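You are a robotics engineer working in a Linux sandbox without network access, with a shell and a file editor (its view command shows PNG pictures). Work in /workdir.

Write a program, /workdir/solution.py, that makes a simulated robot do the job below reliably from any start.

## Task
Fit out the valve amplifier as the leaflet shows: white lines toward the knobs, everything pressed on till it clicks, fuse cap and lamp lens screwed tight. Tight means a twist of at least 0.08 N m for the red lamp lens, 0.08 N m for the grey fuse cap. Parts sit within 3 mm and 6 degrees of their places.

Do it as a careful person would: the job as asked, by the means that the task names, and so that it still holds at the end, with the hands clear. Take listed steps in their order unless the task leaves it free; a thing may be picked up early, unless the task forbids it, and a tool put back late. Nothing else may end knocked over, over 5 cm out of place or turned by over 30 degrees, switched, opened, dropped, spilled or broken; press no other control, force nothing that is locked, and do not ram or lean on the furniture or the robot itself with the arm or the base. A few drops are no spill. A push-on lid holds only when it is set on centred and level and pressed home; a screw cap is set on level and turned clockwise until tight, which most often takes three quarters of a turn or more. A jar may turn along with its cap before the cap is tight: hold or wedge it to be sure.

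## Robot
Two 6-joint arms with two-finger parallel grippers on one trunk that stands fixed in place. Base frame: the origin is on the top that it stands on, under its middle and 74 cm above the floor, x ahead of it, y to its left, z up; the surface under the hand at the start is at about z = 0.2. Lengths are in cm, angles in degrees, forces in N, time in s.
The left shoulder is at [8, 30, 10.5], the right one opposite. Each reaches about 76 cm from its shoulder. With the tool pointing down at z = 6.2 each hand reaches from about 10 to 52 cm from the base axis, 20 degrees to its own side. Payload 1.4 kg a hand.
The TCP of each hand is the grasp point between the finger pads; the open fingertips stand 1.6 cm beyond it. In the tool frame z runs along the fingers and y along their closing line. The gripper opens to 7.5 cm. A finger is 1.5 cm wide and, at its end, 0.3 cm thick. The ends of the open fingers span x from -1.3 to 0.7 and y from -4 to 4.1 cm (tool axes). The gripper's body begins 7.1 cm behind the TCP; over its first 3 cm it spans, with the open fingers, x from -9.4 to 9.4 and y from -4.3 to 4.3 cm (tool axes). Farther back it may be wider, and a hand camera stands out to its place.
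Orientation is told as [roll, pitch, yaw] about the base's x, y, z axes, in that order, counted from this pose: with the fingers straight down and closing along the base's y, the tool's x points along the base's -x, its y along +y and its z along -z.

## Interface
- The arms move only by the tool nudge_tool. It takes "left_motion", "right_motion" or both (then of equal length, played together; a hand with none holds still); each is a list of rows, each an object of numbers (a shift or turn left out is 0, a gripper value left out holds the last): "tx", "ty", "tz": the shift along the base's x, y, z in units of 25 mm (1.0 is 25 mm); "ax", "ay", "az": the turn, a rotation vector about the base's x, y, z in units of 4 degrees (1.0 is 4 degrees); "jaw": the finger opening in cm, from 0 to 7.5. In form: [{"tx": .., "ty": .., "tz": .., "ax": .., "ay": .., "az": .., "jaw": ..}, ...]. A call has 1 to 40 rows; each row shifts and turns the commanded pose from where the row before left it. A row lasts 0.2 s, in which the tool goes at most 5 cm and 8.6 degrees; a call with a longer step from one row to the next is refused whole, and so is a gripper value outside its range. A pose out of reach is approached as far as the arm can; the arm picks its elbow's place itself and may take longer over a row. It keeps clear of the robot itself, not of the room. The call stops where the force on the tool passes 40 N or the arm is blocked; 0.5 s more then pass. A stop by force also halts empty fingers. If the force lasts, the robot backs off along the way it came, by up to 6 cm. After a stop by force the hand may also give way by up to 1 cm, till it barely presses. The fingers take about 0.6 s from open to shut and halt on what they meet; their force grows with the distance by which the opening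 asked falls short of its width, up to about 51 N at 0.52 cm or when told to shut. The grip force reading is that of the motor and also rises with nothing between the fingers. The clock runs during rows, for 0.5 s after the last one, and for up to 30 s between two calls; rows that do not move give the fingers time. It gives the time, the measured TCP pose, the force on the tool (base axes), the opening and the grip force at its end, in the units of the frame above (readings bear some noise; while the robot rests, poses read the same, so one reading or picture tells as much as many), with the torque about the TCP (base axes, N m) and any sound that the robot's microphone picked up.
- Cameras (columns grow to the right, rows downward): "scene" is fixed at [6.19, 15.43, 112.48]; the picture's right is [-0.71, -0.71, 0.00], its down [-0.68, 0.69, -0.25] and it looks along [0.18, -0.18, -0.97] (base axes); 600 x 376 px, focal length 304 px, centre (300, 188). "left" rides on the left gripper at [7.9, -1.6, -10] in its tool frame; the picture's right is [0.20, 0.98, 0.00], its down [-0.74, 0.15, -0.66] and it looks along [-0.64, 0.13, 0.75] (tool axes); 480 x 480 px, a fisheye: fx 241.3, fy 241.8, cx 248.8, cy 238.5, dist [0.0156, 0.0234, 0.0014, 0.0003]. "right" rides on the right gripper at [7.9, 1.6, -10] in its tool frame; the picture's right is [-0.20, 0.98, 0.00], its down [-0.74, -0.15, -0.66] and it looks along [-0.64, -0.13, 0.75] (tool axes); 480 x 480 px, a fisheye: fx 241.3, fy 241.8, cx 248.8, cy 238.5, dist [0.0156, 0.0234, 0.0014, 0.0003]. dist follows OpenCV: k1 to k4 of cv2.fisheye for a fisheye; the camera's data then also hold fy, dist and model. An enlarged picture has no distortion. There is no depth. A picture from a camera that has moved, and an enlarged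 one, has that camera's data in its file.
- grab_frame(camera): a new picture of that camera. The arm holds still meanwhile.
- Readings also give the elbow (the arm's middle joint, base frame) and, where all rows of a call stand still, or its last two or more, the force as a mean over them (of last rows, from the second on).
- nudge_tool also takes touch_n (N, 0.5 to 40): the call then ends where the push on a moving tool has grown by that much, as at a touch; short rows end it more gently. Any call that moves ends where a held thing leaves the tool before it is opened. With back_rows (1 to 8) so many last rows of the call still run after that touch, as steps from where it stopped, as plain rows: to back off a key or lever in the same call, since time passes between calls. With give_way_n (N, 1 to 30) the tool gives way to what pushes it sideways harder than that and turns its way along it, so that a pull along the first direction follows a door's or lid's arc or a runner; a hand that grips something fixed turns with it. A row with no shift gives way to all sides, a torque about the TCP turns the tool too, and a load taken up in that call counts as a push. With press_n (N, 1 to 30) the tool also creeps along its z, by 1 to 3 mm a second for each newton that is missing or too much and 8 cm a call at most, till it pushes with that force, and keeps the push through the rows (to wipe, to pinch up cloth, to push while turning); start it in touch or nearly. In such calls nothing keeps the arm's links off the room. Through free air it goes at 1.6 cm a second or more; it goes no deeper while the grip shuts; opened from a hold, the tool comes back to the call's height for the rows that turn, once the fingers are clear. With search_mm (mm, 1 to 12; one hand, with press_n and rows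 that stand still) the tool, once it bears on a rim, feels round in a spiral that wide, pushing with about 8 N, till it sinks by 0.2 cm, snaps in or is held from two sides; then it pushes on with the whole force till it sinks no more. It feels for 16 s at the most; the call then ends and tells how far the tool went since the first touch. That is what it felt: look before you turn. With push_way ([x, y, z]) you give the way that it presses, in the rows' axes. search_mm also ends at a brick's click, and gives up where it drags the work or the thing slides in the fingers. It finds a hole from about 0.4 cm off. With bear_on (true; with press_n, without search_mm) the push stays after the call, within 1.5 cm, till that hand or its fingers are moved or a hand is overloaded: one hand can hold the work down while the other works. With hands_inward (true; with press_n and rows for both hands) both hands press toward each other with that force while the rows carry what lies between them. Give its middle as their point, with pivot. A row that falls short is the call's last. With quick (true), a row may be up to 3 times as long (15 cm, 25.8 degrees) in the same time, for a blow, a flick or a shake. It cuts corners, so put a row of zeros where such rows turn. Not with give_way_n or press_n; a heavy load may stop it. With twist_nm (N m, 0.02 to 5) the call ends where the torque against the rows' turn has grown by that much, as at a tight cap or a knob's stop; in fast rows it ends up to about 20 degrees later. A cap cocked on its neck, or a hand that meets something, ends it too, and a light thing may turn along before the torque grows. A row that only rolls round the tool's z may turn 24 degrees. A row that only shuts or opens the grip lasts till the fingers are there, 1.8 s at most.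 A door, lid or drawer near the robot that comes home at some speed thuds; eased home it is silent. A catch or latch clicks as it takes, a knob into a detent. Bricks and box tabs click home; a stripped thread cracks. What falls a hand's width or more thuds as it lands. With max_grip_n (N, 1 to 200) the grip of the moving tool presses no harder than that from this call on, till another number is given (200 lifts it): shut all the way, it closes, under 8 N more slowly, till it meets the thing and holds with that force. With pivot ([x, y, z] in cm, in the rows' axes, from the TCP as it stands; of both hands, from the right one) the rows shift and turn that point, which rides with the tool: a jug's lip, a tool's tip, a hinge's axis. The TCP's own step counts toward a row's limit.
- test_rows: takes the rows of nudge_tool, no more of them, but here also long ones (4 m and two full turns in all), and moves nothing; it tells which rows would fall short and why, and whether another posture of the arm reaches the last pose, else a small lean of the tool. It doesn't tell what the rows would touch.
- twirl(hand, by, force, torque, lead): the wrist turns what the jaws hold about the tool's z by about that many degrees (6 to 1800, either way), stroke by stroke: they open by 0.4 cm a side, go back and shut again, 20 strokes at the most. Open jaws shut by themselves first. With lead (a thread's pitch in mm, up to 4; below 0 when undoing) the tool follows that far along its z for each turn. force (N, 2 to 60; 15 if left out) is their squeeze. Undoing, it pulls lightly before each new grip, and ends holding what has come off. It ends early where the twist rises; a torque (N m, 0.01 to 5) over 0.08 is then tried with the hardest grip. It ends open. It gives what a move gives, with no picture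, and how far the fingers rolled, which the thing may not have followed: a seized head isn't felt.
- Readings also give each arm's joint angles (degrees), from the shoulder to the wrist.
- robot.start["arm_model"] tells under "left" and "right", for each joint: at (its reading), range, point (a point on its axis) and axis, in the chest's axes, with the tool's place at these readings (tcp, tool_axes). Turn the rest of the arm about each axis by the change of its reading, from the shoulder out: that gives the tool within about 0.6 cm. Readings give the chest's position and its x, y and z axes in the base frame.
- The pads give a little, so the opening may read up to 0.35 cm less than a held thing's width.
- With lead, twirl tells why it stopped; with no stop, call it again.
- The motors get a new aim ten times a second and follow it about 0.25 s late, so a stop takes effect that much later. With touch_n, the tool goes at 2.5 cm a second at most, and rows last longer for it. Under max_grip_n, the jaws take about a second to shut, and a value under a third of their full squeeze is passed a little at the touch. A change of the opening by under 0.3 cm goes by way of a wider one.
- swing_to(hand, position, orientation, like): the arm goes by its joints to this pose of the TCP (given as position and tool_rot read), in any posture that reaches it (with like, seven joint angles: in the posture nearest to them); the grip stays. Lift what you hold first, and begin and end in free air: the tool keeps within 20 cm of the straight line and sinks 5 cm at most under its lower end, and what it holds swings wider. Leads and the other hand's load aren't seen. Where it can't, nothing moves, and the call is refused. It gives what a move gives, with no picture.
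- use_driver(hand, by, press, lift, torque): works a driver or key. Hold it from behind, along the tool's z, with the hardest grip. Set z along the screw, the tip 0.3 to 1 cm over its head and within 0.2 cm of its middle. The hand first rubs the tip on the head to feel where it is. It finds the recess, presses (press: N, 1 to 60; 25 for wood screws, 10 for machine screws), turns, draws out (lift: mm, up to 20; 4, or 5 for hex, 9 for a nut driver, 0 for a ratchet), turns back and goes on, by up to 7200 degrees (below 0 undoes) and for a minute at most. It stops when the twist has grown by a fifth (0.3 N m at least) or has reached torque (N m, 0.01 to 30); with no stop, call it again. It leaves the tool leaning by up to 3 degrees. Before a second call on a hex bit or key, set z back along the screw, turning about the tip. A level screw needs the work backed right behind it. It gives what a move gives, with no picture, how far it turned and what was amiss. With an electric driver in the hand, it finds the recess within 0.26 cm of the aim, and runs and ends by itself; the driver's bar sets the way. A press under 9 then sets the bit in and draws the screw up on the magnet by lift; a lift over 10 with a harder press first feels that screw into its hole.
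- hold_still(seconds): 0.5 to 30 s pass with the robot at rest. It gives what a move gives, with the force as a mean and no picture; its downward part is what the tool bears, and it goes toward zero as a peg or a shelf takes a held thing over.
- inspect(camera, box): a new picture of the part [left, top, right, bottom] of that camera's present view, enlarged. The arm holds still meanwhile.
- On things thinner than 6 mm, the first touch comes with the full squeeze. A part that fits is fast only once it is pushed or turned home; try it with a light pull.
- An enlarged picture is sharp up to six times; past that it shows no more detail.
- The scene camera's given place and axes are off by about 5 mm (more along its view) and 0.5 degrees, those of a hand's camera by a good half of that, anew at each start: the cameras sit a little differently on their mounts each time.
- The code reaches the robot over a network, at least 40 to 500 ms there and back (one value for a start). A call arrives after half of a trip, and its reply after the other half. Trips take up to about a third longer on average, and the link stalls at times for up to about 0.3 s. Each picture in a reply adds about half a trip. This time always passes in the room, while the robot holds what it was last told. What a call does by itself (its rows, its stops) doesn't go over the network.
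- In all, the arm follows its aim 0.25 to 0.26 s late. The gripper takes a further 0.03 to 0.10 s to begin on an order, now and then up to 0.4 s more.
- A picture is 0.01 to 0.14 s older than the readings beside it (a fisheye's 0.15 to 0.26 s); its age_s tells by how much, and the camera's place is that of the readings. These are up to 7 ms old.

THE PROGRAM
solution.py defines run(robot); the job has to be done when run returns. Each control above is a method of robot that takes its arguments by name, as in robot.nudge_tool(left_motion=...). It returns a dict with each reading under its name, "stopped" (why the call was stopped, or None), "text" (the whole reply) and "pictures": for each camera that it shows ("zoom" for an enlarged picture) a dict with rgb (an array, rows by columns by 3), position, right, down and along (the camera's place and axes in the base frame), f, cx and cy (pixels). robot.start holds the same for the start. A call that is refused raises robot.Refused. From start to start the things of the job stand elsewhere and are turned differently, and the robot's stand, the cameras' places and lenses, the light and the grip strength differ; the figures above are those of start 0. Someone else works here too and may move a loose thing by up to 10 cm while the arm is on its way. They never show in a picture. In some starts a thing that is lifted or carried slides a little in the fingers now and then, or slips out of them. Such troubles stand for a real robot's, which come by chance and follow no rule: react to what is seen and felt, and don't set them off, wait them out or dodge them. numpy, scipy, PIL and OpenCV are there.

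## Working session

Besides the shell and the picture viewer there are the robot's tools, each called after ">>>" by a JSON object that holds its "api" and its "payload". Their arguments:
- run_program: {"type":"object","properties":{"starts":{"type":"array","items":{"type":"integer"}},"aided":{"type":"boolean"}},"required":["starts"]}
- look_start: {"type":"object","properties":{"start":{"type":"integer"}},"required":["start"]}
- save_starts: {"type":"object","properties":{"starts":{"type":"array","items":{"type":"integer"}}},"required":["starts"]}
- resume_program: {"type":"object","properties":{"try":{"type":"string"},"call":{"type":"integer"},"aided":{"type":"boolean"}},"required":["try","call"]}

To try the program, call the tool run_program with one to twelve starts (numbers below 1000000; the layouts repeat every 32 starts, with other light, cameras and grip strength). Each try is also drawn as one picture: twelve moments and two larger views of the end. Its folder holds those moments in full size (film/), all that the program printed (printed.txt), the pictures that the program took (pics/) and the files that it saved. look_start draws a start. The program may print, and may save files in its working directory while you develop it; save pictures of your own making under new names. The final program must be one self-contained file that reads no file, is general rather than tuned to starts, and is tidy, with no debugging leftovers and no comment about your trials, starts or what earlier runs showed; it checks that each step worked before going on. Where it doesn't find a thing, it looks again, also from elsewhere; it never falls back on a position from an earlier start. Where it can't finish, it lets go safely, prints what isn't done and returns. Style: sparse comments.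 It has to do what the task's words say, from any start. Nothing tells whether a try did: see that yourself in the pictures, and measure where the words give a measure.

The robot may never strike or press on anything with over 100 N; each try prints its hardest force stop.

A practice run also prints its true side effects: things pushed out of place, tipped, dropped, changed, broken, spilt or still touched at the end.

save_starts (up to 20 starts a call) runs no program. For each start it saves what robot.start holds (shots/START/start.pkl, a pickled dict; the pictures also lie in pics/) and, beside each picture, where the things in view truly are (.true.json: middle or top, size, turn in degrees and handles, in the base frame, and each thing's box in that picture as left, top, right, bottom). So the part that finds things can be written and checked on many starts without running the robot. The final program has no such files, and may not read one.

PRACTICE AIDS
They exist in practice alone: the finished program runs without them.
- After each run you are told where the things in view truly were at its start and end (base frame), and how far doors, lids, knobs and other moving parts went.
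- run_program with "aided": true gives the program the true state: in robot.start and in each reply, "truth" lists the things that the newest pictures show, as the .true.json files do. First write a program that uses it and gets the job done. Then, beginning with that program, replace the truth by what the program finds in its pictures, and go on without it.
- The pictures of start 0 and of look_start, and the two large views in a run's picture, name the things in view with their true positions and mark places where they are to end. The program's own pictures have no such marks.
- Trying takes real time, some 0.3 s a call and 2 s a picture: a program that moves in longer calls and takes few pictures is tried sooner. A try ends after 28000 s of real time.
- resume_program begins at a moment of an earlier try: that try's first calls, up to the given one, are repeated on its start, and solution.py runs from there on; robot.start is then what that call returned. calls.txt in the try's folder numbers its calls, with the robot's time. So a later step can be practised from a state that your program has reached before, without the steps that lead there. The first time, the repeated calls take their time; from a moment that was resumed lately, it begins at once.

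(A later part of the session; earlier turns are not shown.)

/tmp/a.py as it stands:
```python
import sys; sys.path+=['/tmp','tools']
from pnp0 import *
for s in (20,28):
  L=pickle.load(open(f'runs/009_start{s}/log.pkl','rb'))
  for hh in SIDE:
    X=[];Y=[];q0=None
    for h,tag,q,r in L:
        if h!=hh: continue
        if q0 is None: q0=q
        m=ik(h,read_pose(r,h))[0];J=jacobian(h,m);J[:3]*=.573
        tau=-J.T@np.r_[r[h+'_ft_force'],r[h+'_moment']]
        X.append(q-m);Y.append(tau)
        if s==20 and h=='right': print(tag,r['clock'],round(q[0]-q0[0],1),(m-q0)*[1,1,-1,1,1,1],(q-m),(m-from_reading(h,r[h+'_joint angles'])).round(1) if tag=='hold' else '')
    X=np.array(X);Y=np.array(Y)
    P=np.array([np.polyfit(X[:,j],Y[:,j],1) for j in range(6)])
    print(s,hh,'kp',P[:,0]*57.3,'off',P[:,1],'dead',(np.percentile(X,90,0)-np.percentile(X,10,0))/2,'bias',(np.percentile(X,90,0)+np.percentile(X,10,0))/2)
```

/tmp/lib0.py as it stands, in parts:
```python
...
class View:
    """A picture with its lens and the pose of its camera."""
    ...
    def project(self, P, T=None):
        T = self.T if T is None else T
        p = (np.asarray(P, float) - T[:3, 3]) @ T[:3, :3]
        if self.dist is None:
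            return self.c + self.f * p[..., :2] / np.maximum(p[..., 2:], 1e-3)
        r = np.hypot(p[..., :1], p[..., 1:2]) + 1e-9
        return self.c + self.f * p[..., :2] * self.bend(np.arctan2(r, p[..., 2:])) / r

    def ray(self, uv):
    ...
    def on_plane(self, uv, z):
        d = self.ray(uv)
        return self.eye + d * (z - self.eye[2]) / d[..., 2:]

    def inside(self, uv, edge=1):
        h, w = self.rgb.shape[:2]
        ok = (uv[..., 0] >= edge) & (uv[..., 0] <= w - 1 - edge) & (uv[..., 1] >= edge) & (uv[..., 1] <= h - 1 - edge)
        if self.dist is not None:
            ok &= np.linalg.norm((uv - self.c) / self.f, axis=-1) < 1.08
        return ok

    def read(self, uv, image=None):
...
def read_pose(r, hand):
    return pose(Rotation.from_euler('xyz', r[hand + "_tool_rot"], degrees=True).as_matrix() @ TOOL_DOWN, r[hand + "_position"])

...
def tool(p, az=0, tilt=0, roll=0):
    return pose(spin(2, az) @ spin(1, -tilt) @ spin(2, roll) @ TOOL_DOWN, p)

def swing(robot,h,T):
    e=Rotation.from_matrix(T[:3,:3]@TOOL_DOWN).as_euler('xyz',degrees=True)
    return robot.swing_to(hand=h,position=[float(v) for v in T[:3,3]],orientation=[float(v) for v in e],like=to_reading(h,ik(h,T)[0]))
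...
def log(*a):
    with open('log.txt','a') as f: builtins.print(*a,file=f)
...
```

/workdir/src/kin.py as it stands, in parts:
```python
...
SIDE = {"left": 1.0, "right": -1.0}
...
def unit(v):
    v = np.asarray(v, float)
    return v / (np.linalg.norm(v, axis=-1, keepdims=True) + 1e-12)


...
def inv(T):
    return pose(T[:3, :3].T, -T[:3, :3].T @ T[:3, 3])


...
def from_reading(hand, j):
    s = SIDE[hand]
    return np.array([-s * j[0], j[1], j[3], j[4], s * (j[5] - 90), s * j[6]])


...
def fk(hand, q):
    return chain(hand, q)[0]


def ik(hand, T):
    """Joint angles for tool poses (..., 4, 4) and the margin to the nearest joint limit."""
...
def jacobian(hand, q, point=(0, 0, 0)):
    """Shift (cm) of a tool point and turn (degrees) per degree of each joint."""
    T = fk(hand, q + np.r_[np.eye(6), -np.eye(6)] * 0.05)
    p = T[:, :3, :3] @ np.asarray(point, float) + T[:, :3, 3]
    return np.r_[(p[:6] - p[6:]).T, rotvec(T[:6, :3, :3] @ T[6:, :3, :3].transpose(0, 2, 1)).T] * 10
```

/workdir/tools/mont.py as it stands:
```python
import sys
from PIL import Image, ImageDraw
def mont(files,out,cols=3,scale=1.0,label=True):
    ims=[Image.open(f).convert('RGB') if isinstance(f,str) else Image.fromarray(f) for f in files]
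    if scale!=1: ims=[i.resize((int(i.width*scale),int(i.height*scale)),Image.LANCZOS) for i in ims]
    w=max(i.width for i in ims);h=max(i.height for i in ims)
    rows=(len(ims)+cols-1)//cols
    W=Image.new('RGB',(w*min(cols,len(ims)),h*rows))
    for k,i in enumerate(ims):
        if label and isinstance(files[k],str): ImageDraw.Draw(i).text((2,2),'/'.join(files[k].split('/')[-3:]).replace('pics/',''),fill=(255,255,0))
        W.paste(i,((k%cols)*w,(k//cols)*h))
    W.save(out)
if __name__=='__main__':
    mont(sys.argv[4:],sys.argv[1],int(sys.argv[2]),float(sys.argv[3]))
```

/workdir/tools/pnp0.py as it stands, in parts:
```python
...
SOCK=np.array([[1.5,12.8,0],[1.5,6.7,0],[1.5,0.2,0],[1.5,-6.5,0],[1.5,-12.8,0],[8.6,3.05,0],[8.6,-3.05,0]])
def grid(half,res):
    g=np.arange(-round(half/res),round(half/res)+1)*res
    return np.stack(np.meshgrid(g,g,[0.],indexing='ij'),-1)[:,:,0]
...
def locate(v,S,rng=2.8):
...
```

```bash
cd /workdir; sed -i "s/if s==20 and h=='right'/if s==20 and h=='left'/; s/(m-from_reading(h,r\[h+'_joint angles'\])).round(1) if tag=='hold' else ''/tau, r[h+'_ft_force']/" /tmp/a.py; python3 /tmp/a.py | head -48 | cut -c1-170
```

```text
swing 1.3 0.0 [ 0.22 -0.61  1.47  1.97 -0.93  0.79] [-0.22  0.61  1.47 -1.97  0.93 -0.79] [-0.21  0.37  0.53  0.15 -0.09  0.01] [0.5, 0.6, 1.7]
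hold 2.6 0.0 [ 0.26 -0.56  1.2   1.35 -0.98  0.67] [-0.26  0.56  1.2  -1.35  0.98 -0.67] [-0.08  0.55  0.62  0.06  0.04 -0.05] [0.0, 0.2, 2.3]
hold 5.4 0.0 [ 0.19 -0.51  1.18  1.38 -0.86  0.73] [-0.19  0.51  1.18 -1.38  0.86 -0.73] [ 0.    0.57  0.56  0.01  0.08 -0.08] [-0.3, -0.1, 2.2]
hold 14.3 0.0 [ 0.2  -0.44  1.    1.34 -0.9   0.64] [-0.2   0.44  1.   -1.34  0.9  -0.64] [-0.17  0.23  0.6   0.31  0.01 -0.05] [1.3, 0.3, 1.6]
step 15.4 0.5 [ 0.39 -0.46  0.97  1.32 -0.5   0.65] [ 0.11  0.96  0.47 -0.82  1.   -0.15] [ 0.05  0.09  0.14  0.01  0.1  -0.04] [0.1, -0.2, 0.6]
step 16.4 1.0 [ 0.49 -0.17  0.97  1.34  0.14  0.74] [ 0.51  1.17 -0.03 -0.34  0.86  0.26] [ 0.19  0.25  0.19 -0.05  0.18 -0.  ] [-0.4, -0.4, 0.9]
step 17.6 1.5 [1.25 0.55 1.01 1.36 0.29 0.86] [ 0.25  0.95 -0.49  0.14  1.21  0.64] [ 0.1  -0.1  -0.79 -0.63  0.07  0.03] [-2.5, 0.2, -1.4]
step 18.6 2.0 [1.66 0.94 1.05 1.42 0.76 1.04] [ 0.34  1.06 -0.95  0.58  1.24  0.96] [ 0.17 -0.59 -1.22 -0.61  0.12  0.06] [-2.1, 0.0, -3.1]
step 19.7 2.5 [2.18 1.75 1.14 1.51 1.24 1.49] [ 0.32  0.75 -1.36  0.99  1.26  1.01] [ 0.07 -0.73 -1.93 -1.19  0.03  0.09] [-4.2, 0.6, -4.2]
step 20.7 3.0 [2.49 2.01 1.44 1.68 1.96 2.03] [ 0.51  0.99 -1.56  1.32  1.04  0.97] [ 0.1  -0.69 -1.59 -0.88  0.09  0.05] [-3.1, 0.3, -3.8]
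step 22.0 3.5 [3.11 2.68 2.3  2.5  2.43 2.49] [ 0.39  0.82 -1.2   1.    1.07  1.01] [ 0.2  -0.52 -1.41 -0.84  0.2  -0.01] [-3.2, -0.2, -3.2]
step 23.1 4.0 [3.54 3.38 2.82 2.86 3.05 3.12] [ 0.46  0.62 -1.18  1.14  0.95  0.88] [ 0.48 -0.73 -1.75 -1.02  0.32 -0.02] [-3.8, -1.1, -4.0]
step 24.1 3.5 [3.33 3.47 2.97 3.12 3.08 3.23] [ 0.17  0.03 -0.53  0.38  0.42  0.27] [-0.08 -0.5  -0.92 -0.41 -0.02  0.06] [-1.4, 0.6, -2.5]
step 25.2 3.0 [3.24 3.36 2.84 3.   2.91 3.03] [-0.24 -0.36 -0.16  0.    0.09 -0.03] [ 0.    0.04  0.04 -0.01  0.02  0.02] [0.0, 0.1, 0.2]
step 26.4 2.5 [3.1  3.34 2.78 2.95 2.83 3.06] [-0.6  -0.84  0.28 -0.45 -0.33 -0.56] [-0.16  0.    0.67  0.59 -0.08 -0.08] [2.5, 0.0, 1.0]
step 27.4 2.0 [2.32 3.19 2.74 2.95 2.79 2.95] [-0.32 -1.19  0.74 -0.95 -0.79 -0.95] [-0.44  0.45  1.52  1.02 -0.26 -0.01] [4.0, 0.8, 3.1]
step 28.5 1.5 [1.82 2.89 2.54 2.73 2.65 2.57] [-0.32 -1.39  1.04 -1.23 -1.15 -1.07] [-0.21  0.49  1.45  0.93 -0.19 -0.01] [3.5, 0.1, 3.1]
step 29.6 1.0 [1.57 2.46 2.25 2.34 1.96 2.06] [-0.57 -1.46  1.25 -1.34 -0.96 -1.06] [-0.14  0.4   1.54  1.06 -0.1  -0.05] [4.1, -0.3, 3.1]
step 30.6 0.5 [0.96 1.95 1.75 1.92 1.55 1.51] [-0.46 -1.45  1.25 -1.42 -1.05 -1.01] [-0.26  0.45  1.58  1.08 -0.15 -0.02] [4.1, 0.1, 3.2]
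step 31.7 0.0 [0.53 1.13 0.82 1.1  0.97 1.07] [-0.53 -1.13  0.82 -1.1  -0.97 -1.07] [-0.12  0.34  1.2   0.77 -0.11 -0.03] [3.0, -0.3, 2.6]
step 32.7 -0.5 [-0.19  0.8   0.6   0.8   0.74  0.54] [-0.31 -1.3   1.1  -1.3  -1.24 -1.04] [-0.01  0.46  1.63  1.08 -0.03 -0.04] [4.0, -0.8, 3.4]
step 33.8 -1.0 [-0.45  0.09 -0.11  0.21 -0.02 -0.05] [-0.55 -1.09  0.89 -1.21 -0.98 -0.95] [-0.43  0.47  1.52  1.01 -0.26 -0.02] [3.8, 0.5, 3.1]
step 34.9 -1.5 [-1.14 -0.27 -0.49 -0.22 -0.29 -0.42] [-0.36 -1.23  1.01 -1.28 -1.21 -1.08] [-0.08  0.48  1.38  0.86 -0.08 -0.08] [3.0, -0.7, 3.0]
step 36.0 -2.0 [-1.43 -0.77 -0.94 -0.75 -0.95 -1.14] [-0.57 -1.23  1.06 -1.25 -1.05 -0.86] [-0.25  0.51  1.47  0.92 -0.14 -0.04] [3.3, -0.1, 3.2]
step 37.0 -1.0 [-1.29 -0.77 -0.92 -0.83 -0.97 -1.18] [ 0.29 -0.23  0.08 -0.17 -0.03  0.18] [ 0.14 -0.01  0.18  0.18  0.09 -0.02] [0.6, -0.6, 0.2]
step 38.1 0.0 [-0.37 -0.77 -0.99 -0.91 -0.79 -1.02] [ 0.37  0.77 -0.99  0.91  0.79  1.02] [ 0.19 -0.39 -0.9  -0.5   0.11  0.06] [-1.7, 0.0, -2.1]
step 39.2 0.2 [-0.24 -0.77 -0.97 -0.89 -0.67 -0.77] [ 0.44  0.97 -1.17  1.09  0.87  0.97] [-0.08 -0.24 -0.82 -0.52  0.01  0.  ] [-1.9, 0.7, -1.8]
step 40.3 0.4 [ 0.2  -0.46 -0.95 -0.78 -0.66 -0.54] [ 0.2   0.86 -1.35  1.18  1.06  0.94] [ 0.3  -0.54 -1.09 -0.53  0.19 -0.03] [-1.9, -0.6, -2.8]
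step 41.3 0.6 [ 0.23 -0.36 -0.79 -0.63 -0.2  -0.21] [ 0.37  0.96 -1.39  1.23  0.8   0.81] [-0.13 -0.68 -1.54 -0.85 -0.06  0.07] [-2.7, 1.1, -3.6]
step 42.4 0.8 [ 0.27  0.11 -0.49 -0.3   0.01  0.03] [ 0.53  0.69 -1.29  1.1   0.79  0.77] [ 0.04 -0.59 -1.8  -1.15  0.04  0.08] [-4.1, 0.9, -3.8]
step 43.4 1.0 [ 0.54  0.14 -0.44 -0.08  0.01  0.24] [ 0.46  0.86 -1.44  1.08  0.99  0.76] [ 0.32 -0.63 -1.49 -0.86  0.22 -0.01] [-3.0, -0.4, -3.4]
step 44.5 1.1 [ 0.83  0.21 -0.4  -0.11  0.02  0.25] [ 0.27  0.89 -1.5   1.21  1.08  0.85] [ 0.12 -0.65 -1.68 -0.98  0.06  0.01] [-3.5, 0.2, -3.8]
step 45.5 1.2 [ 0.76  0.42 -0.03  0.26  0.39  0.4 ] [ 0.44  0.78 -1.23  0.94  0.81  0.8 ] [ 0.07 -0.6  -1.64 -0.95  0.04  0.05] [-3.5, 0.5, -3.8]
step 46.6 1.3 [ 0.78  0.42 -0.    0.28  0.38  0.38] [ 0.52  0.88 -1.3   1.02  0.92  0.92] [ 0.22 -0.4  -1.28 -0.83  0.12  0.05] [-3.1, 0.0, -2.7]
step 47.7 1.4 [0.98 0.42 0.05 0.33 0.4  0.65] [ 0.42  0.98 -1.35  1.07  1.    0.75] [ 0.43 -0.41 -1.26 -0.8   0.26 -0.01] [-3.1, -0.8, -2.7]
step 48.8 1.5 [1.01 0.44 0.07 0.33 0.59 0.63] [ 0.49  1.06 -1.43  1.17  0.91  0.87] [ 0.2  -0.6  -1.45 -0.79  0.12  0.04] [-2.9, 0.0, -3.5]
step 49.8 1.6 [1.09 0.46 0.1  0.35 0.59 0.65] [ 0.51  1.14 -1.5   1.25  1.01  0.95] [-0.22 -0.68 -1.59 -0.9  -0.09  0.05] [-2.9, 1.3, -3.7]
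step 51.1 5.0 [4.46 3.81 3.26 3.54 3.86 3.77] [ 0.54  1.19 -1.74  1.46  1.14  1.23] [ 0.09 -0.75 -1.73 -0.94  0.12  0.05] [-3.5, 0.2, -4.2]
step 52.1 5.0 [4.57 3.83 3.44 3.91 3.98 3.86] [ 0.43  1.17 -1.56  1.09  1.02  1.14] [ 0.25 -0.69 -1.84 -1.12  0.22 -0.02] [-4.2, -0.5, -4.1]
step 53.2 5.0 [4.58 3.86 3.49 3.94 4.01 3.94] [ 0.42  1.14 -1.51  1.06  0.99  1.06] [ 0.19 -0.37 -1.05 -0.64  0.14  0.06] [-2.5, -0.2, -2.4]
hold 56.0 5.0 [4.6  3.83 3.51 3.9  4.05 4.02] [ 0.4   1.17 -1.49  1.1   0.95  0.98] [ 0.45 -0.53 -1.38 -0.83  0.31 -0.01] [-3.2, -1.1, -3.1]
hold 64.9 5.0 [4.72 3.92 3.74 3.94 4.05 3.99] [ 0.28  1.08 -1.26  1.06  0.95  1.01] [ 0.14 -0.43 -1.3  -0.86  0.15  0.01] [-3.2, -0.1, -2.7]
swing 66.0 4.8 [4.68 3.95 3.8  3.96 4.06 4.03] [ 0.12  0.85 -1.    0.84  0.74  0.77] [ 0.11 -0.39 -0.91 -0.48  0.12 -0.02] [-1.9, -0.2, -2.3]
swing 67.1 3.0 [3.17 3.85 3.71 3.85 3.8  3.85] [-0.17 -0.85  0.71 -0.85 -0.8  -0.85] [-0.18  0.2   1.08  0.82 -0.12 -0.04] [3.3, 0.1, 2.0]
swing 68.2 0.0 [0.7  1.16 1.15 1.6  1.04 1.  ] [-0.7  -1.16  1.15 -1.6  -1.04 -1.  ] [-0.03  0.61  1.52  0.91 -0.05 -0.06] [3.1, -0.6, 3.4]
dither 72.3 0.0 [ 0.1   0.23 -0.02  0.44  0.24  0.09] [-0.1  -0.23 -0.02 -0.44 -0.24 -0.09] [-0.14 -0.02 -0.02 -0.01 -0.08  0.  ] [0.1, 0.4, 0.0]
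dither 79.4 0.0 [ 0.08  0.28 -0.27  0.06 -0.07 -0.16] [-0.08 -0.28 -0.27 -0.06  0.07  0.16] [ 0.08  0.02 -0.03 -0.04  0.04 -0.  ] [-0.2, -0.2, 0.0]
20 left kp [ 21.26 -21.78  61.77 -35.9    6.76   2.03] off [-0.   -0.05  0.04 -0.13 -0.01 -0.01] dead [0.52 1.19 1.33 1.27 1.06 1.01] bias [-0.02 -0.04 -0.17 -0.08  0.02 
```

```bash
cd /workdir; cat > /tmp/a.py <<'EOF'
import sys; sys.path+=['/tmp','tools']
from pnp0 import *
E=pickle.load(open('/tmp/E.pkl','rb'))
# stiffness under a position-only force estimate
A=[];b=[]
for f,h,q,M,C,mount,T,r,r2 in E:
    if isinstance(T,dict) or 'start20' not in f: continue
    m=ik(h,M)[0];e=np.radians(ik(h,T)[0]-m);J=jacobian(h,m)[:3]*.573
    A.append(-np.linalg.pinv(J.T)*e);b.append(r2[h+'_mean force'])
A=np.vstack(A);b=np.ravel(b);k=np.linalg.lstsq(A,b,rcond=None)[0];print('kp',k,(A@k-b).std(),b.std())
V=[]
for f in ('runs/008_start20/log.pkl',):
    yc,st,S,L=pickle.load(open(f,'rb'))
    for h,T,r,r2,g in L:
        v=View(g);o=locate(v,SOCK+[35,yc,6])
        if o and o[1].sum()>=6: V.append(v)
pickle.dump(V,open('/tmp/V20.pkl','wb'))
def sweep(name,x,y,zs,half=1.5):
    out=[]
    for z in zs:
        P=grid(half,.08)+[x,y,z];ims=[]
        for v in V:
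            uv=v.project(P);c=v.project(np.array([x,y,np.mean(zs)]))
            if v.inside(c,40) and c[1]<175 and abs(v.ray(c)[2])>.6:
                a=v.read(uv)[...,1].astype(float);ims.append((a-a.mean())/a.std())
        out.append(np.mean(ims,0).std())
    print(name,len(ims),round(zs[np.argmax(out)],2),round(max(out),2))
sweep('text',25.7,7,np.arange(3,6,.02));sweep('text',25.7,-9,np.arange(3,6,.02));sweep('text',25.7,-2,np.arange(3,6,.02))
sweep('screw',41.4,23.7,np.arange(-2,3,.04),.8);sweep('screw',28.6,23.7,np.arange(-2,3,.04),.8)
sweep('mat edge',20,-12,np.arange(-3,2,.04));sweep('knob',37.1,-23.4,np.arange(-1,3,.04),2.2)
sweep('can',29.3,-23.5,np.arange(6,10,.04),1.8)
sweep('can',42.9,-24.3,np.arange(6,10,.04),1.8)
EOF
python3 /tmp/a.py
```

```text
kp [ 18.82  13.58 109.28   6.21 -11.06  26.07] 0.9430128430515774 2.4830661153769817
text 15 4.48 0.95
text 19 4.48 0.97
text 26 4.5 0.95
screw 5 2.96 0.89
screw 2 -1.12 0.91
mat edge 14 -1.72 1.0
knob 4 0.32 0.92
can 4 6.92 0.98
can 0 6.0 nan
numpy/_core/fromnumeric.py:3860: RuntimeWarning: Mean of empty slice.
  return _methods._mean(a, axis=axis, dtype=dtype,
numpy/_core/_methods.py:144: RuntimeWarning: invalid value encountered in scalar divide
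  ret = ret.dtype.type(ret / rcount)
```

```bash
cd /workdir; sed -i 's/^SOCK=.*/SOCK=np.array([[1.5,12.6,0],[1.5,6.6,0],[1.5,0.2,0],[1.5,-6.4,0],[1.5,-12.6,0],[8.5,3.0,0],[8.5,-3.0,0]])/; s/\[35,yc,6\]/[35,yc,7.8]/' tools/pnp0.py
cat >> exp/base.py <<'EOF'
def hand_view(robot,r,h):
    v=View(robot.start['pictures'][h]); v.T=read_pose(r,h)@inv(read_pose(robot.start,h))@v.told
    return v
def hzoom(robot,r,h,P,half):
    v=hand_view(robot,r,h);uv=v.project(P);k=max(30,half*241/np.linalg.norm(P-v.eye))
    return robot.inspect(camera=h,box=[float(x) for x in np.r_[uv-k,uv+k]])['pictures']['zoom']
EOF
cat > exp/e5.py <<'EOF'
def run(robot):
    rng=np.random.default_rng(0)
    L=[]
    p0=robot.start['pictures']['scene']
    for h in SIDE:
        robot.nudge_tool(**{h+'_motion':[{'tz':1.2,'ay':-1.5}]*4})
        swing(robot,h,tool([18,42*SIDE[h],32],40*SIDE[h],45))
    truth=robot.grab_frame(camera='scene')['truth']
    yc=[t for t in robot.start['truth'] if 'cartridge' in t['name']][0]['centre'][1]-23
    M=[robot.inspect(camera='scene',box=[x,y,x+200,y+125.33])['pictures']['zoom'] for x in (0,200,400) for y in (0,125.33,250.66)]
    extra=[{'name':'fix '+n,'centre':c,'size':[s]} for n,c,s in (('knob',[28.5,yc+11.8,7],2.5),('knob',[28.5,yc+5.6,7],2.5),('lens',[28.5,yc-6.2,7],2.5),('fuse',[28.5,yc-12.2,7],2.5),('valve',[36.5,yc+6.6,7],3))]
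    for h in SIDE:
        s=SIDE[h]
        for t in truth+extra:
            P=np.array(t['centre'])
            if (P[1]>0)!=(s>0) or not any(w in t['name'] for w in ('valve','fuse','can','knob','lens')) or P[0]>50: continue
            for want in ((0.95,) if t.get('tilt',0)>45 else (0.85,0.55)):
                best=None
                N=6000
                T=np.array([tool([P[0]+rng.uniform(-18,18),P[1]+rng.uniform(-18,18),rng.uniform(18,21)],rng.uniform(-140,140),rng.uniform(0,45),rng.uniform(-110,110)) for _ in range(N//4)])
                q,m=ik(h,T);C=T[:,:3,:3]@[7.9,-1.6*s,-10]+T[:,:3,3];d=unit(P-C);dt=np.einsum('nij,ni->nj',T[:,:3,:3],d)
                back=T[:,:3,:3]@[-9,0,-6]+T[:,:3,3]
                cost=abs(-d[:,2]-want)*3+(1-dt@unit([-.4,0,.9]))*3+10*(m<8)+10*(T[:,0,3]>46)+10*(back[:,0]>48)+10*(C[:,0]>47)+10*(dt[:,0]<-.42)
                i=cost.argmin()
                if cost[i]>1.5: continue
                try:
                    q0=from_reading(h,robot.hold_still(seconds=.5)[h+'_joint angles'])
                    swing(robot,h,fk(h,[q0[0],-15,80,70,0,q0[5]]));swing(robot,h,fk(h,[(q0[0]+q[i,0])/2,-15,80,70,0,0]));swing(robot,h,fk(h,[q[i,0],-15,80,70,0,q[i,5]]))
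                    swing(robot,h,T[i])
                except robot.Refused as e: log(e);continue
                r=robot.hold_still(seconds=.5)
                L.append((t,h,r,hzoom(robot,r,h,P,max(t['size'])/2+1.8),robot.grab_frame(camera=h)['pictures'][h]))
        q0=from_reading(h,robot.hold_still(seconds=.5)[h+'_joint angles'])
        swing(robot,h,fk(h,[q0[0],-15,80,70,0,q0[5]]));swing(robot,h,fk(h,[0,-15,80,70,0,0]))
    pickle.dump((yc,M,L),open('log.pkl','wb'))
EOF
cat src/kin.py src/cam.py exp/base.py > /tmp/lib0.py; cat /tmp/lib0.py exp/e5.py > solution.py
```

```text
(no output)
```

>>> {"api": "run_program", "payload": {"starts": [20,21,17], "aided": true}}

```text
start 20: the program ran to its end; ended at 322 s after 276 calls; force stops 0; side effects: none; picture: runs/010_start20/film.png
truly, at the start (base frame, cm): white cartridge fuse middle [25.4, 20.5, 1.8], turned 90.0 degrees; blue can capacitor middle [21.9, 32.4, 4.5], turned 155.0 degrees; blue can capacitor middle [11.1, 12.1, 1.7], turned -158.0 degrees; small red valve middle [18.6, 6.5, 3.9], turned -82.0 degrees; small red valve middle [17.4, 12.7, 3.9], turned -122.0 degrees; screening can middle [42.9, -24.3, 4.4], turned 112.0 degrees; screening can middle [29.3, -23.5, 4.4], turned 107.0 degrees; big brown valve middle [54.9, 26.7, 2.0], turned 141.0 degrees; big brown valve middle [38.2, 20.5, 6.4], turned -99.0 degrees; tall black valve middle [31.7, 15.5, 5.2], turned 92.0 degrees; grey fuse cap middle [13.9, -1.5, 1.2], turned 118.0 degrees; big cream knob middle [37.1, -23.4, 1.2], turned 86.0 degrees; small black knob middle [44.0, -41.7, 1.0], turned -92.0 degrees; small black knob middle [52.8, -30.2, 1.0], turned -174.0 degrees; white disc clamp middle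 [32.0, 42.0, 1.0], turned 90.0 degrees; clamp bridge middle [39.0, 44.5, 0.6], turned -93.0 degrees
truly, at the end (base frame, cm): white cartridge fuse middle [25.4, 20.5, 1.8], turned 90.0 degrees; blue can capacitor middle [21.9, 32.4, 4.5], turned 155.0 degrees; blue can capacitor middle [11.1, 12.1, 1.7], turned -158.0 degrees; small red valve middle [18.6, 6.5, 3.9], turned -82.0 degrees; small red valve middle [17.4, 12.7, 3.9], turned -122.0 degrees; screening can middle [42.9, -24.3, 4.4], turned 112.0 degrees; screening can middle [29.3, -23.5, 4.4], turned 107.0 degrees; big brown valve middle [54.9, 26.7, 2.0], turned 141.0 degrees; big brown valve middle [38.2, 20.5, 6.4], turned -99.0 degrees; tall black valve middle [31.7, 15.5, 5.2], turned 92.0 degrees; grey fuse cap middle [13.9, -1.5, 1.2], turned 118.0 degrees; big cream knob middle [37.1, -23.4, 1.2], turned 86.0 degrees; small black knob middle [44.0, -41.7, 1.0], turned -92.0 degrees; small black knob middle [52.8, -30.2, 1.0], turned -174.0 degrees; yellow gear middle [25.0, 38.2, 0.9], turned 90.0 degrees; clamp bridge middle [39.0, 44.5, 0.6], turned -93.0 degrees

start 21: the program crashed; ended at 29 s after 37 calls; force stops 0; side effects: none; picture: runs/010_start21/film.png
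truly, at the start (base frame, cm): white cartridge fuse middle [25.4, 15.5, 1.8], turned 90.0 degrees; blue can capacitor middle [17.9, 26.5, 4.5], turned -140.0 degrees; blue can capacitor middle [62.3, 28.2, 4.5], turned 90.0 degrees; small red valve middle [15.2, 11.5, 1.5], turned -93.0 degrees; small red valve middle [7.0, 9.1, 1.5], turned -11.0 degrees; screening can middle [15.0, -23.5, 4.3], turned -78.0 degrees; screening can middle [33.6, -31.0, 4.4], turned -155.0 degrees; big brown valve middle [44.6, 21.9, 6.4], turned -78.0 degrees; big brown valve middle [52.6, 19.4, 2.3], turned 120.0 degrees; tall black valve middle [15.3, 3.6, 1.6], turned 14.0 degrees; grey fuse cap middle [20.2, -15.7, 1.3], turned -118.0 degrees; red lamp lens middle [25.6, -32.2, 1.1], turned 62.0 degrees; big cream knob middle [43.6, -35.0, 1.2], turned -31.0 degrees; small black knob middle [22.0, -37.8, 1.2], turned -103.0 degrees; small black knob middle [26.3, -26.7, 1.2], turned 94.0 degrees; clamp bridge middle [39.0, 39.5, 0.6], turned -93.0 degrees
truly, at the end (base frame, cm): white cartridge fuse middle [25.4, 15.5, 1.8], turned 90.0 degrees; blue can capacitor middle [17.9, 26.5, 4.5], turned -140.0 degrees; blue can capacitor middle [62.3, 28.2, 4.5], turned 90.0 degrees; small red valve middle [15.2, 11.5, 1.5], turned -93.0 degrees; small red valve middle [7.0, 9.1, 1.5], turned -11.0 degrees; screening can middle [15.0, -23.5, 4.3], turned -78.0 degrees; screening can middle [33.6, -31.0, 4.4], turned -155.0 degrees; big brown valve middle [44.6, 21.9, 6.4], turned -78.0 degrees; big brown valve middle [52.6, 19.4, 2.3], turned 120.0 degrees; tall black valve middle [15.3, 3.6, 1.6], turned 14.0 degrees; grey fuse cap middle [20.2, -15.7, 1.3], turned -118.0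 degrees; red lamp lens middle [25.6, -32.2, 1.1], turned 62.0 degrees; big cream knob middle [43.6, -35.0, 1.2], turned -31.0 degrees; small black knob middle [22.0, -37.8, 1.2], turned -103.0 degrees; small black knob middle [26.3, -26.7, 1.2], turned 94.0 degrees; yellow gear middle [25.0, 33.2, 0.9], turned 90.0 degrees
Traceback (most recent call last):
  File "solution.py", line 243, in run
    L.append((t,h,r,hzoom(robot,r,h,P,max(t['size'])/2+1.8),robot.grab_frame(camera=h)['pictures'][h]))
                    ~~~~~^^^^^^^^^^^^^^^^^^^^^^^^^^^^^^^^^^
  File "solution.py", line 211, in hzoom
    return robot.inspect(camera=h,box=[float(x) for x in np.r_[uv-k,uv+k]])['pictures']['zoom']
           ~~~~~~~~~~~~~^^^^^^^^^^^^^^^^^^^^^^^^^^^^^^^^^^^^^^^^^^^^^^^^^^^
Refused: -3.327602246554619 is not a number from 0 to 480

start 17: the program ran to its end; ended at 260 s after 292 calls; force stops 0; side effects: none; picture: runs/010_start17/film.png
truly, at the start (base frame, cm): white cartridge fuse middle [25.4, 15.5, 1.8], turned 90.0 degrees; blue can capacitor middle [46.6, 30.6, 1.9], turned 35.0 degrees; blue can capacitor middle [16.6, 20.5, 4.5], turned 63.0 degrees; small red valve middle [31.8, 30.5, 4.1], turned 120.0 degrees; small red valve middle [14.2, -5.4, 3.9], turned -78.0 degrees; screening can middle [22.4, -43.3, 4.4], turned 85.0 degrees; screening can middle [51.4, -34.5, 4.4], turned 91.0 degrees; big brown valve middle [44.7, 22.0, 6.4], turned -80.0 degrees; big brown valve middle [12.9, 9.3, 2.0], turned 48.0 degrees; tall black valve middle [44.6, 15.5, 5.6], turned -106.0 degrees; grey fuse cap middle [49.6, -41.7, 1.3], turned 110.0 degrees; red lamp lens middle [19.2, -34.7, 1.0], turned -36.0 degrees; big cream knob middle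 [30.0, -36.6, 1.2], turned -109.0 degrees; small black knob middle [32.3, -29.0, 1.2], turned -71.0 degrees; small black knob middle [15.4, -13.2, 1.0], turned 122.0 degrees; clamp bridge middle [38.9, 38.3, 0.6], turned -99.0 degrees
truly, at the end (base frame, cm): white cartridge fuse middle [25.4, 15.5, 1.8], turned 90.0 degrees; blue can capacitor middle [46.6, 30.6, 1.9], turned 35.0 degrees; blue can capacitor middle [16.6, 20.5, 4.5], turned 63.0 degrees; small red valve middle [31.8, 30.5, 4.1], turned 120.0 degrees; small red valve middle [14.2, -5.4, 3.9], turned -78.0 degrees; screening can middle [22.4, -43.3, 4.4], turned 85.0 degrees; screening can middle [51.4, -34.5, 4.4], turned 91.0 degrees; big brown valve middle [44.7, 22.0, 6.4], turned -80.0 degrees; big brown valve middle [12.9, 9.3, 2.0], turned 48.0 degrees; tall black valve middle [44.6, 15.5, 5.6], turned -106.0 degrees; grey fuse cap middle [49.6, -41.7, 1.3], turned 110.0 degrees; red lamp lens middle [19.2, -34.7, 1.0], turned -36.0 degrees; big cream knob middle [30.0, -36.6, 1.2], turned -109.0 degrees; small black knob middle [15.4, -13.2, 1.0], turned 122.0 degrees; white disc clamp middle [32.0, 37.0, 1.0], turned 90.0 degrees; clamp bridge middle [38.9, 38.3, 0.6], turned -99.0 degrees
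```

```bash
cd /workdir; cat runs/010*/log.txt | cut -c1-200; cat > /tmp/a.py <<'EOF'
import sys; sys.path+=['/tmp','tools']
from pnp0 import *
ims=[]
for s in (20,21,17):
    yc,M,L=pickle.load(open(f'runs/010_start{s}/log.pkl','rb'))
    for k,(t,h,r,z,g) in enumerate(L):
        if s==20 or t.get('tilt',0)>45 or (s==21 and ('lens' in t['name'] or 'knob' in t['name']) and 'fix' not in t['name']):
            im=cv2.resize(z['rgb'],(240,240),interpolation=cv2.INTER_AREA);cv2.putText(im,f"{s}:{k} "+t['name'],(2,12),0,.4,(255,255,0));ims.append(im)
mont(ims,'pics/a.png',8)
EOF
python3 /tmp/a.py
```

```text
it found no way there; nothing moved
it found no way there; nothing movedTraceback (most recent call last):
  File "/tmp/a.py", line 5, in <module>
    yc,M,L=pickle.load(open(f'runs/010_start{s}/log.pkl','rb'))
                       ~~~~^^^^^^^^^^^^^^^^^^^^^^^^^^^^^^^^^^^
FileNotFoundError: [Errno 2] No such file or directory: 'runs/010_start21/log.pkl'
```

View /workdir/pics/a.png

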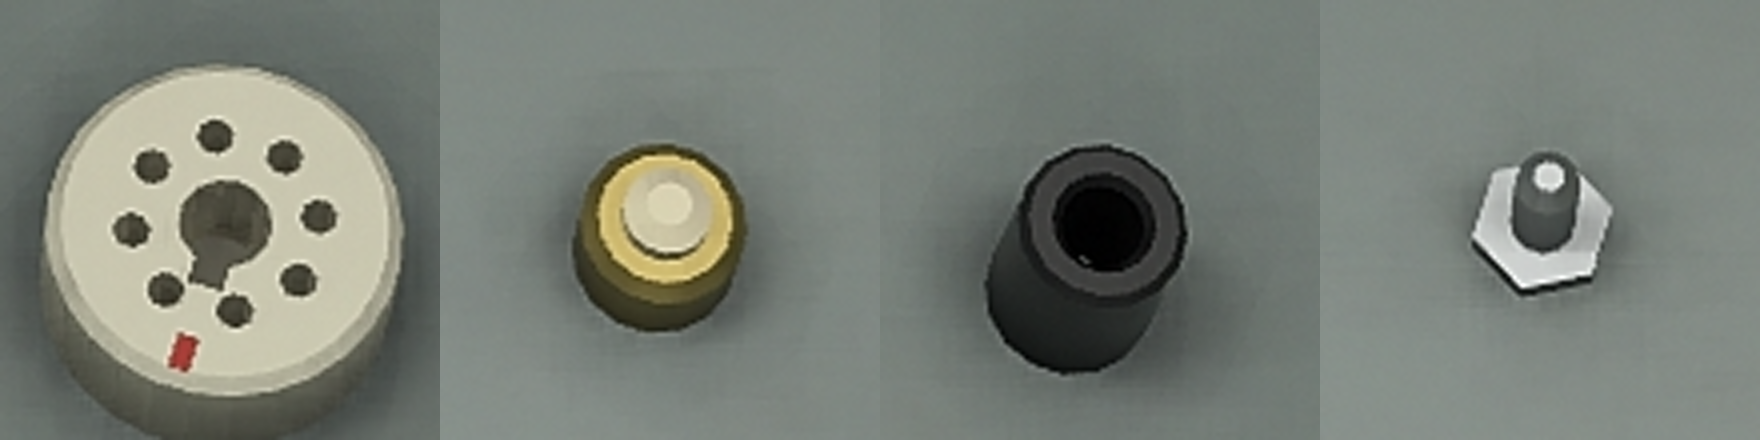

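```bash
cd /workdir; sed -i 's/box=\[float(x) for x in np.r_\[uv-k,uv+k\]\]/box=[float(x) for x in np.clip(np.r_[uv-k,uv+k],0,480)]/' exp/base.py; cat src/kin.py src/cam.py exp/base.py > /tmp/lib0.py; sed -i "s/or P\[0\]>50: continue/or P[0]>50 or not (t.get('tilt',0)>45 or 'lamp' in t['name']): continue/; s/((0.95,) if/((0.99,0.9) if/" exp/e5.py; cat /tmp/lib0.py exp/e5.py > solution.py; sed -i "s/f'runs\/010_start{s}\/log.pkl'/sorted(glob.glob(f'runs\/01[01]_start{s}\/log.pkl'))[-1]/" /tmp/a.py
```

```text
(no output)
```

>>> {"api": "run_program", "payload": {"starts": [21], "aided": true}}

```text
start 21: the program ran to its end; ended at 76 s after 84 calls; force stops 0; side effects: none; picture: runs/011_start21/film.png
truly, at the start (base frame, cm): white cartridge fuse middle [25.4, 15.5, 1.8], turned 90.0 degrees; blue can capacitor middle [17.9, 26.5, 4.5], turned -140.0 degrees; blue can capacitor middle [62.3, 28.2, 4.5], turned 90.0 degrees; small red valve middle [15.2, 11.5, 1.5], turned -93.0 degrees; small red valve middle [7.0, 9.1, 1.5], turned -11.0 degrees; screening can middle [15.0, -23.5, 4.3], turned -78.0 degrees; screening can middle [33.6, -31.0, 4.4], turned -155.0 degrees; big brown valve middle [44.6, 21.9, 6.4], turned -78.0 degrees; big brown valve middle [52.6, 19.4, 2.3], turned 120.0 degrees; tall black valve middle [15.3, 3.6, 1.6], turned 14.0 degrees; grey fuse cap middle [20.2, -15.7, 1.3], turned -118.0 degrees; red lamp lens middle [25.6, -32.2, 1.1], turned 62.0 degrees; big cream knob middle [43.6, -35.0, 1.2], turned -31.0 degrees; small black knob middle [22.0, -37.8, 1.2], turned -103.0 degrees; small black knob middle [26.3, -26.7, 1.2], turned 94.0 degrees; clamp bridge middle [39.0, 39.5, 0.6], turned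 -93.0 degrees
truly, at the end (base frame, cm): white cartridge fuse middle [25.4, 15.5, 1.8], turned 90.0 degrees; blue can capacitor middle [17.9, 26.5, 4.5], turned -140.0 degrees; blue can capacitor middle [62.3, 28.2, 4.5], turned 90.0 degrees; small red valve middle [15.2, 11.5, 1.5], turned -93.0 degrees; small red valve middle [7.0, 9.1, 1.5], turned -11.0 degrees; screening can middle [15.0, -23.5, 4.3], turned -78.0 degrees; screening can middle [33.6, -31.0, 4.4], turned -155.0 degrees; big brown valve middle [44.6, 21.9, 6.4], turned -78.0 degrees; big brown valve middle [52.6, 19.4, 2.3], turned 120.0 degrees; tall black valve middle [15.3, 3.6, 1.6], turned 14.0 degrees; grey fuse cap middle [20.2, -15.7, 1.3], turned -118.0 degrees; red lamp lens middle [25.6, -32.2, 1.1], turned 62.0 degrees; big cream knob middle [43.6, -35.0, 1.2], turned -31.0 degrees; small black knob middle [22.0, -37.8, 1.2], turned -103.0 degrees; small black knob middle [26.3, -26.7, 1.2], turned 94.0 degrees; yellow gear middle [25.0, 33.2, 0.9], turned 90.0 degrees
```

```bash
cd /workdir; python3 /tmp/a.py
```

```text
(no output)
```

View /workdir/pics/a.png

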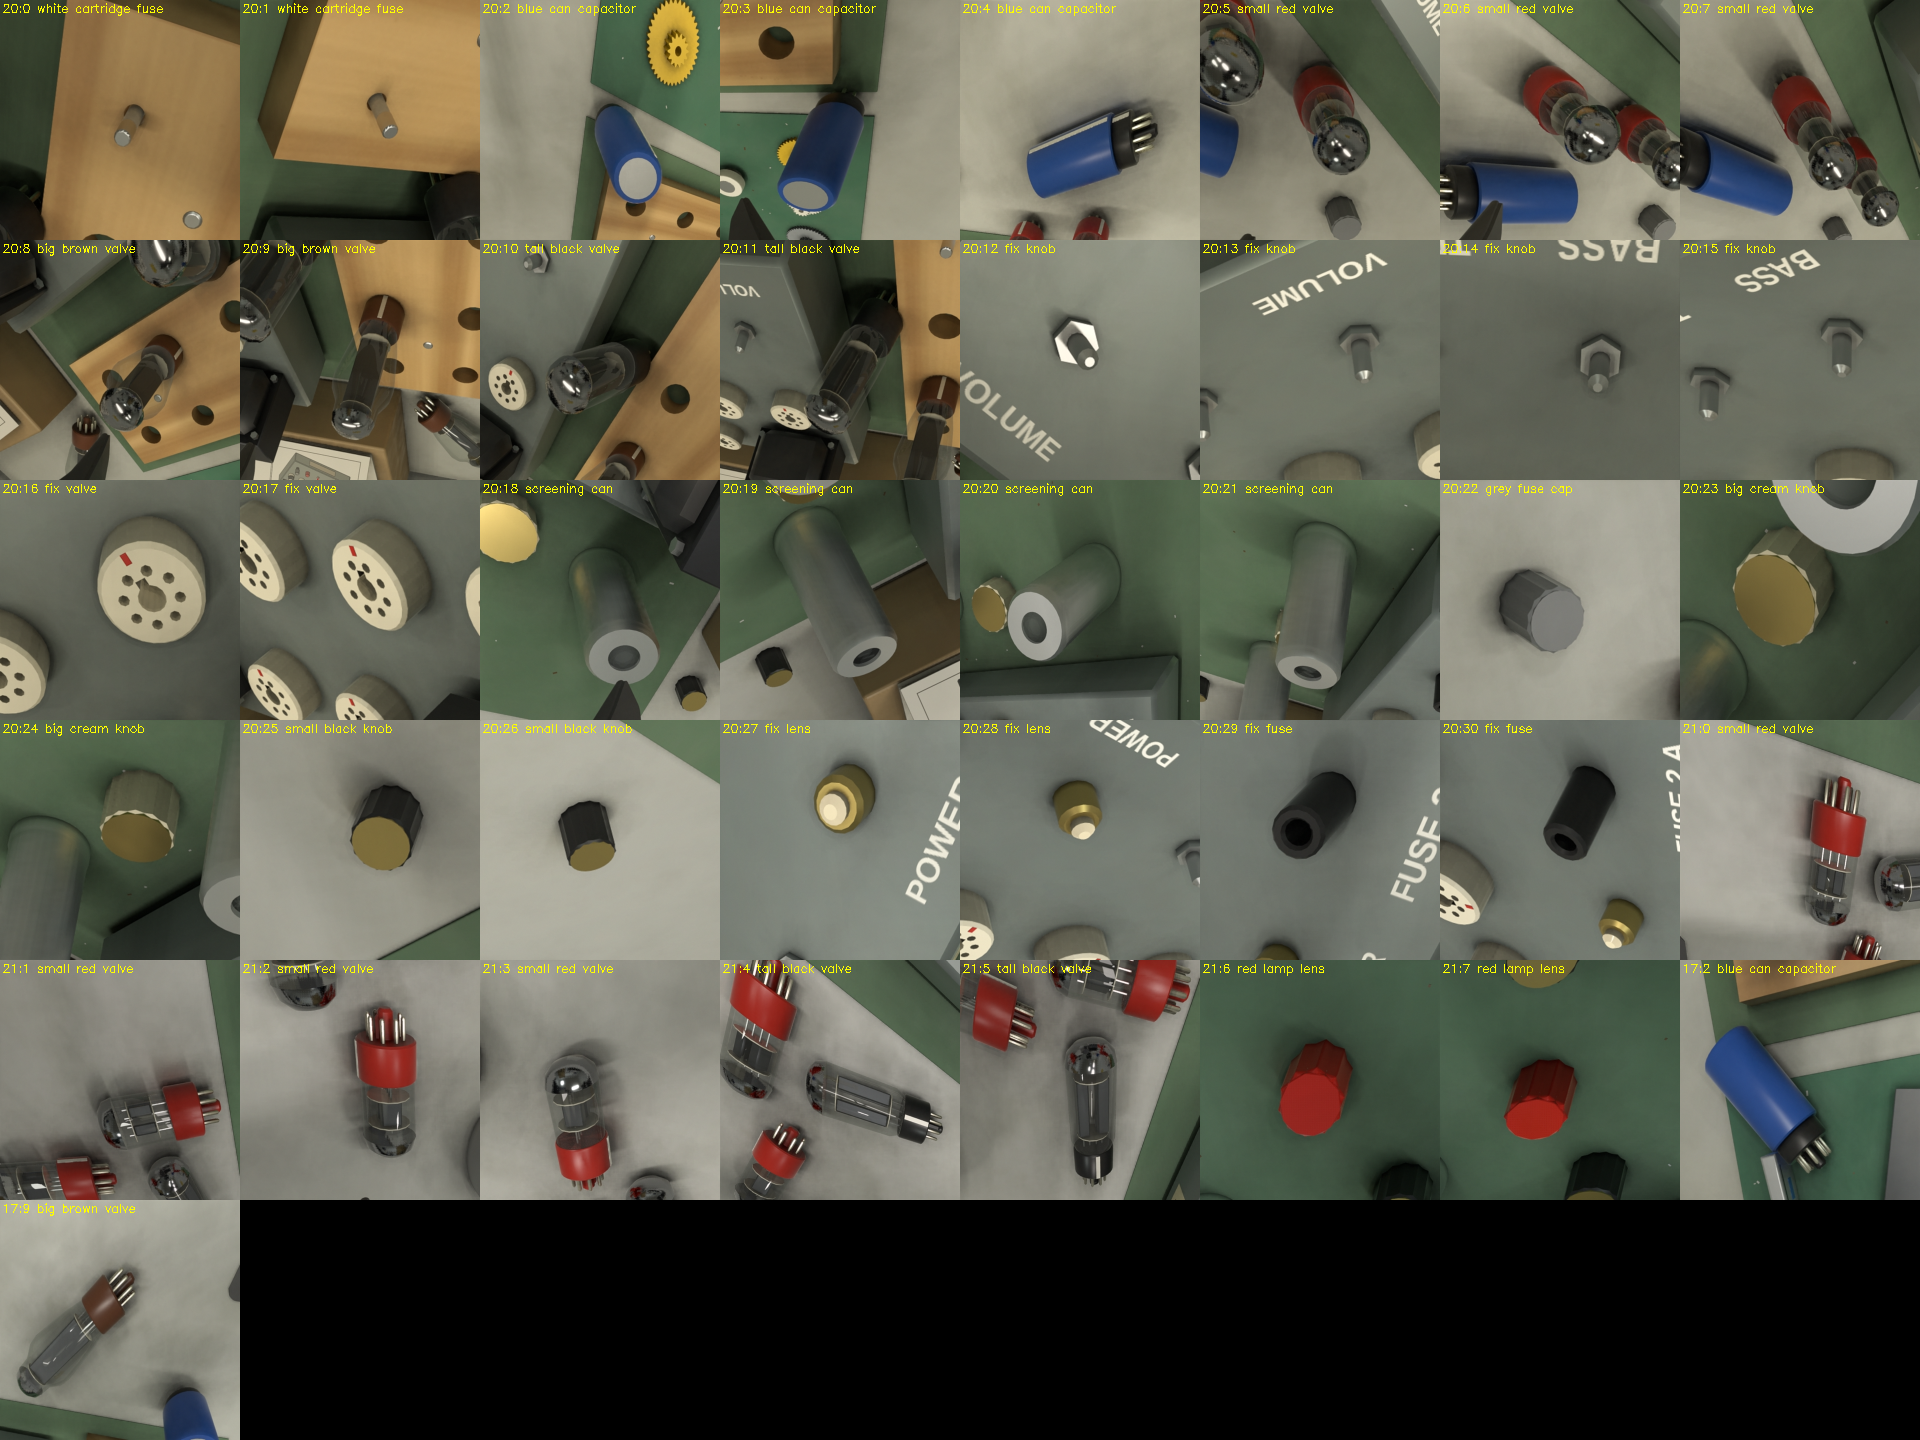

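```bash
cd /workdir; cat > /tmp/a.py <<'EOF'
import sys; sys.path+=['/tmp','tools']
from pnp0 import *
ims=[]
for run,k,tip,top,zt,zp,Ln in (('010_start20',4,(197,129),(75,173),1.75,1.75,8.9),('011_start21',0,(164,56),(150,205),1.5,1.4,7.8),('011_start21',4,(222,168),(86,116),1.6,1.6,10),('010_start17',9,(129,74),(23,192),1.35,2.55,11.6)):
    yc,M,L=pickle.load(open(f'runs/{run}/log.pkl','rb'))
    v=View(L[k][3]);A=v.on_plane(np.array(tip)*2.,zt);B=v.on_plane(np.array(top)*2.,zp)
    sc=Ln/np.linalg.norm(B-A);print(sc,np.linalg.norm(A-v.eye),(v.eye-A)@unit(B-A))
    A=v.eye+(A-v.eye)*sc;B=v.eye+(B-v.eye)*sc
    a=unit(B-A);n=unit(np.cross(a,A-v.eye));S=70
    s,t=np.meshgrid(np.arange(-.5*S,12.2*S)/S,np.arange(-2.5*S,2.5*S)/S)
    im=v.read(v.project(A+s[...,None]*a+t[...,None]*n)).copy()
    im=(255*(im/255)**0.7).astype('u1')
    for i in range(13): cv2.line(im,(int((i+.5)*S),0),(int((i+.5)*S),25),(0,255,255));cv2.putText(im,str(i),(int((i+.5)*S)+2,12),0,.4,(255,255,0));cv2.line(im,(int((i+.5)*S),170),(int((i+.5)*S),180),(0,255,255))
    for i in range(5): cv2.line(im,(0,int((i+.5)*S)),(20,int((i+.5)*S)),(0,255,255))
    ims.append(im)
mont(ims,'pics/a.png',2)
EOF
python3 /tmp/a.py
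```

```text
1.0103783279406438 25.1383749472016 -1.9298496761117967
0.9790648971288072 28.07789607180561 0.9337234500304334
0.9866151406510857 29.14668407123309 7.495747927958487
0.936032939500301 25.79581235944327 -1.2207142306190941
```

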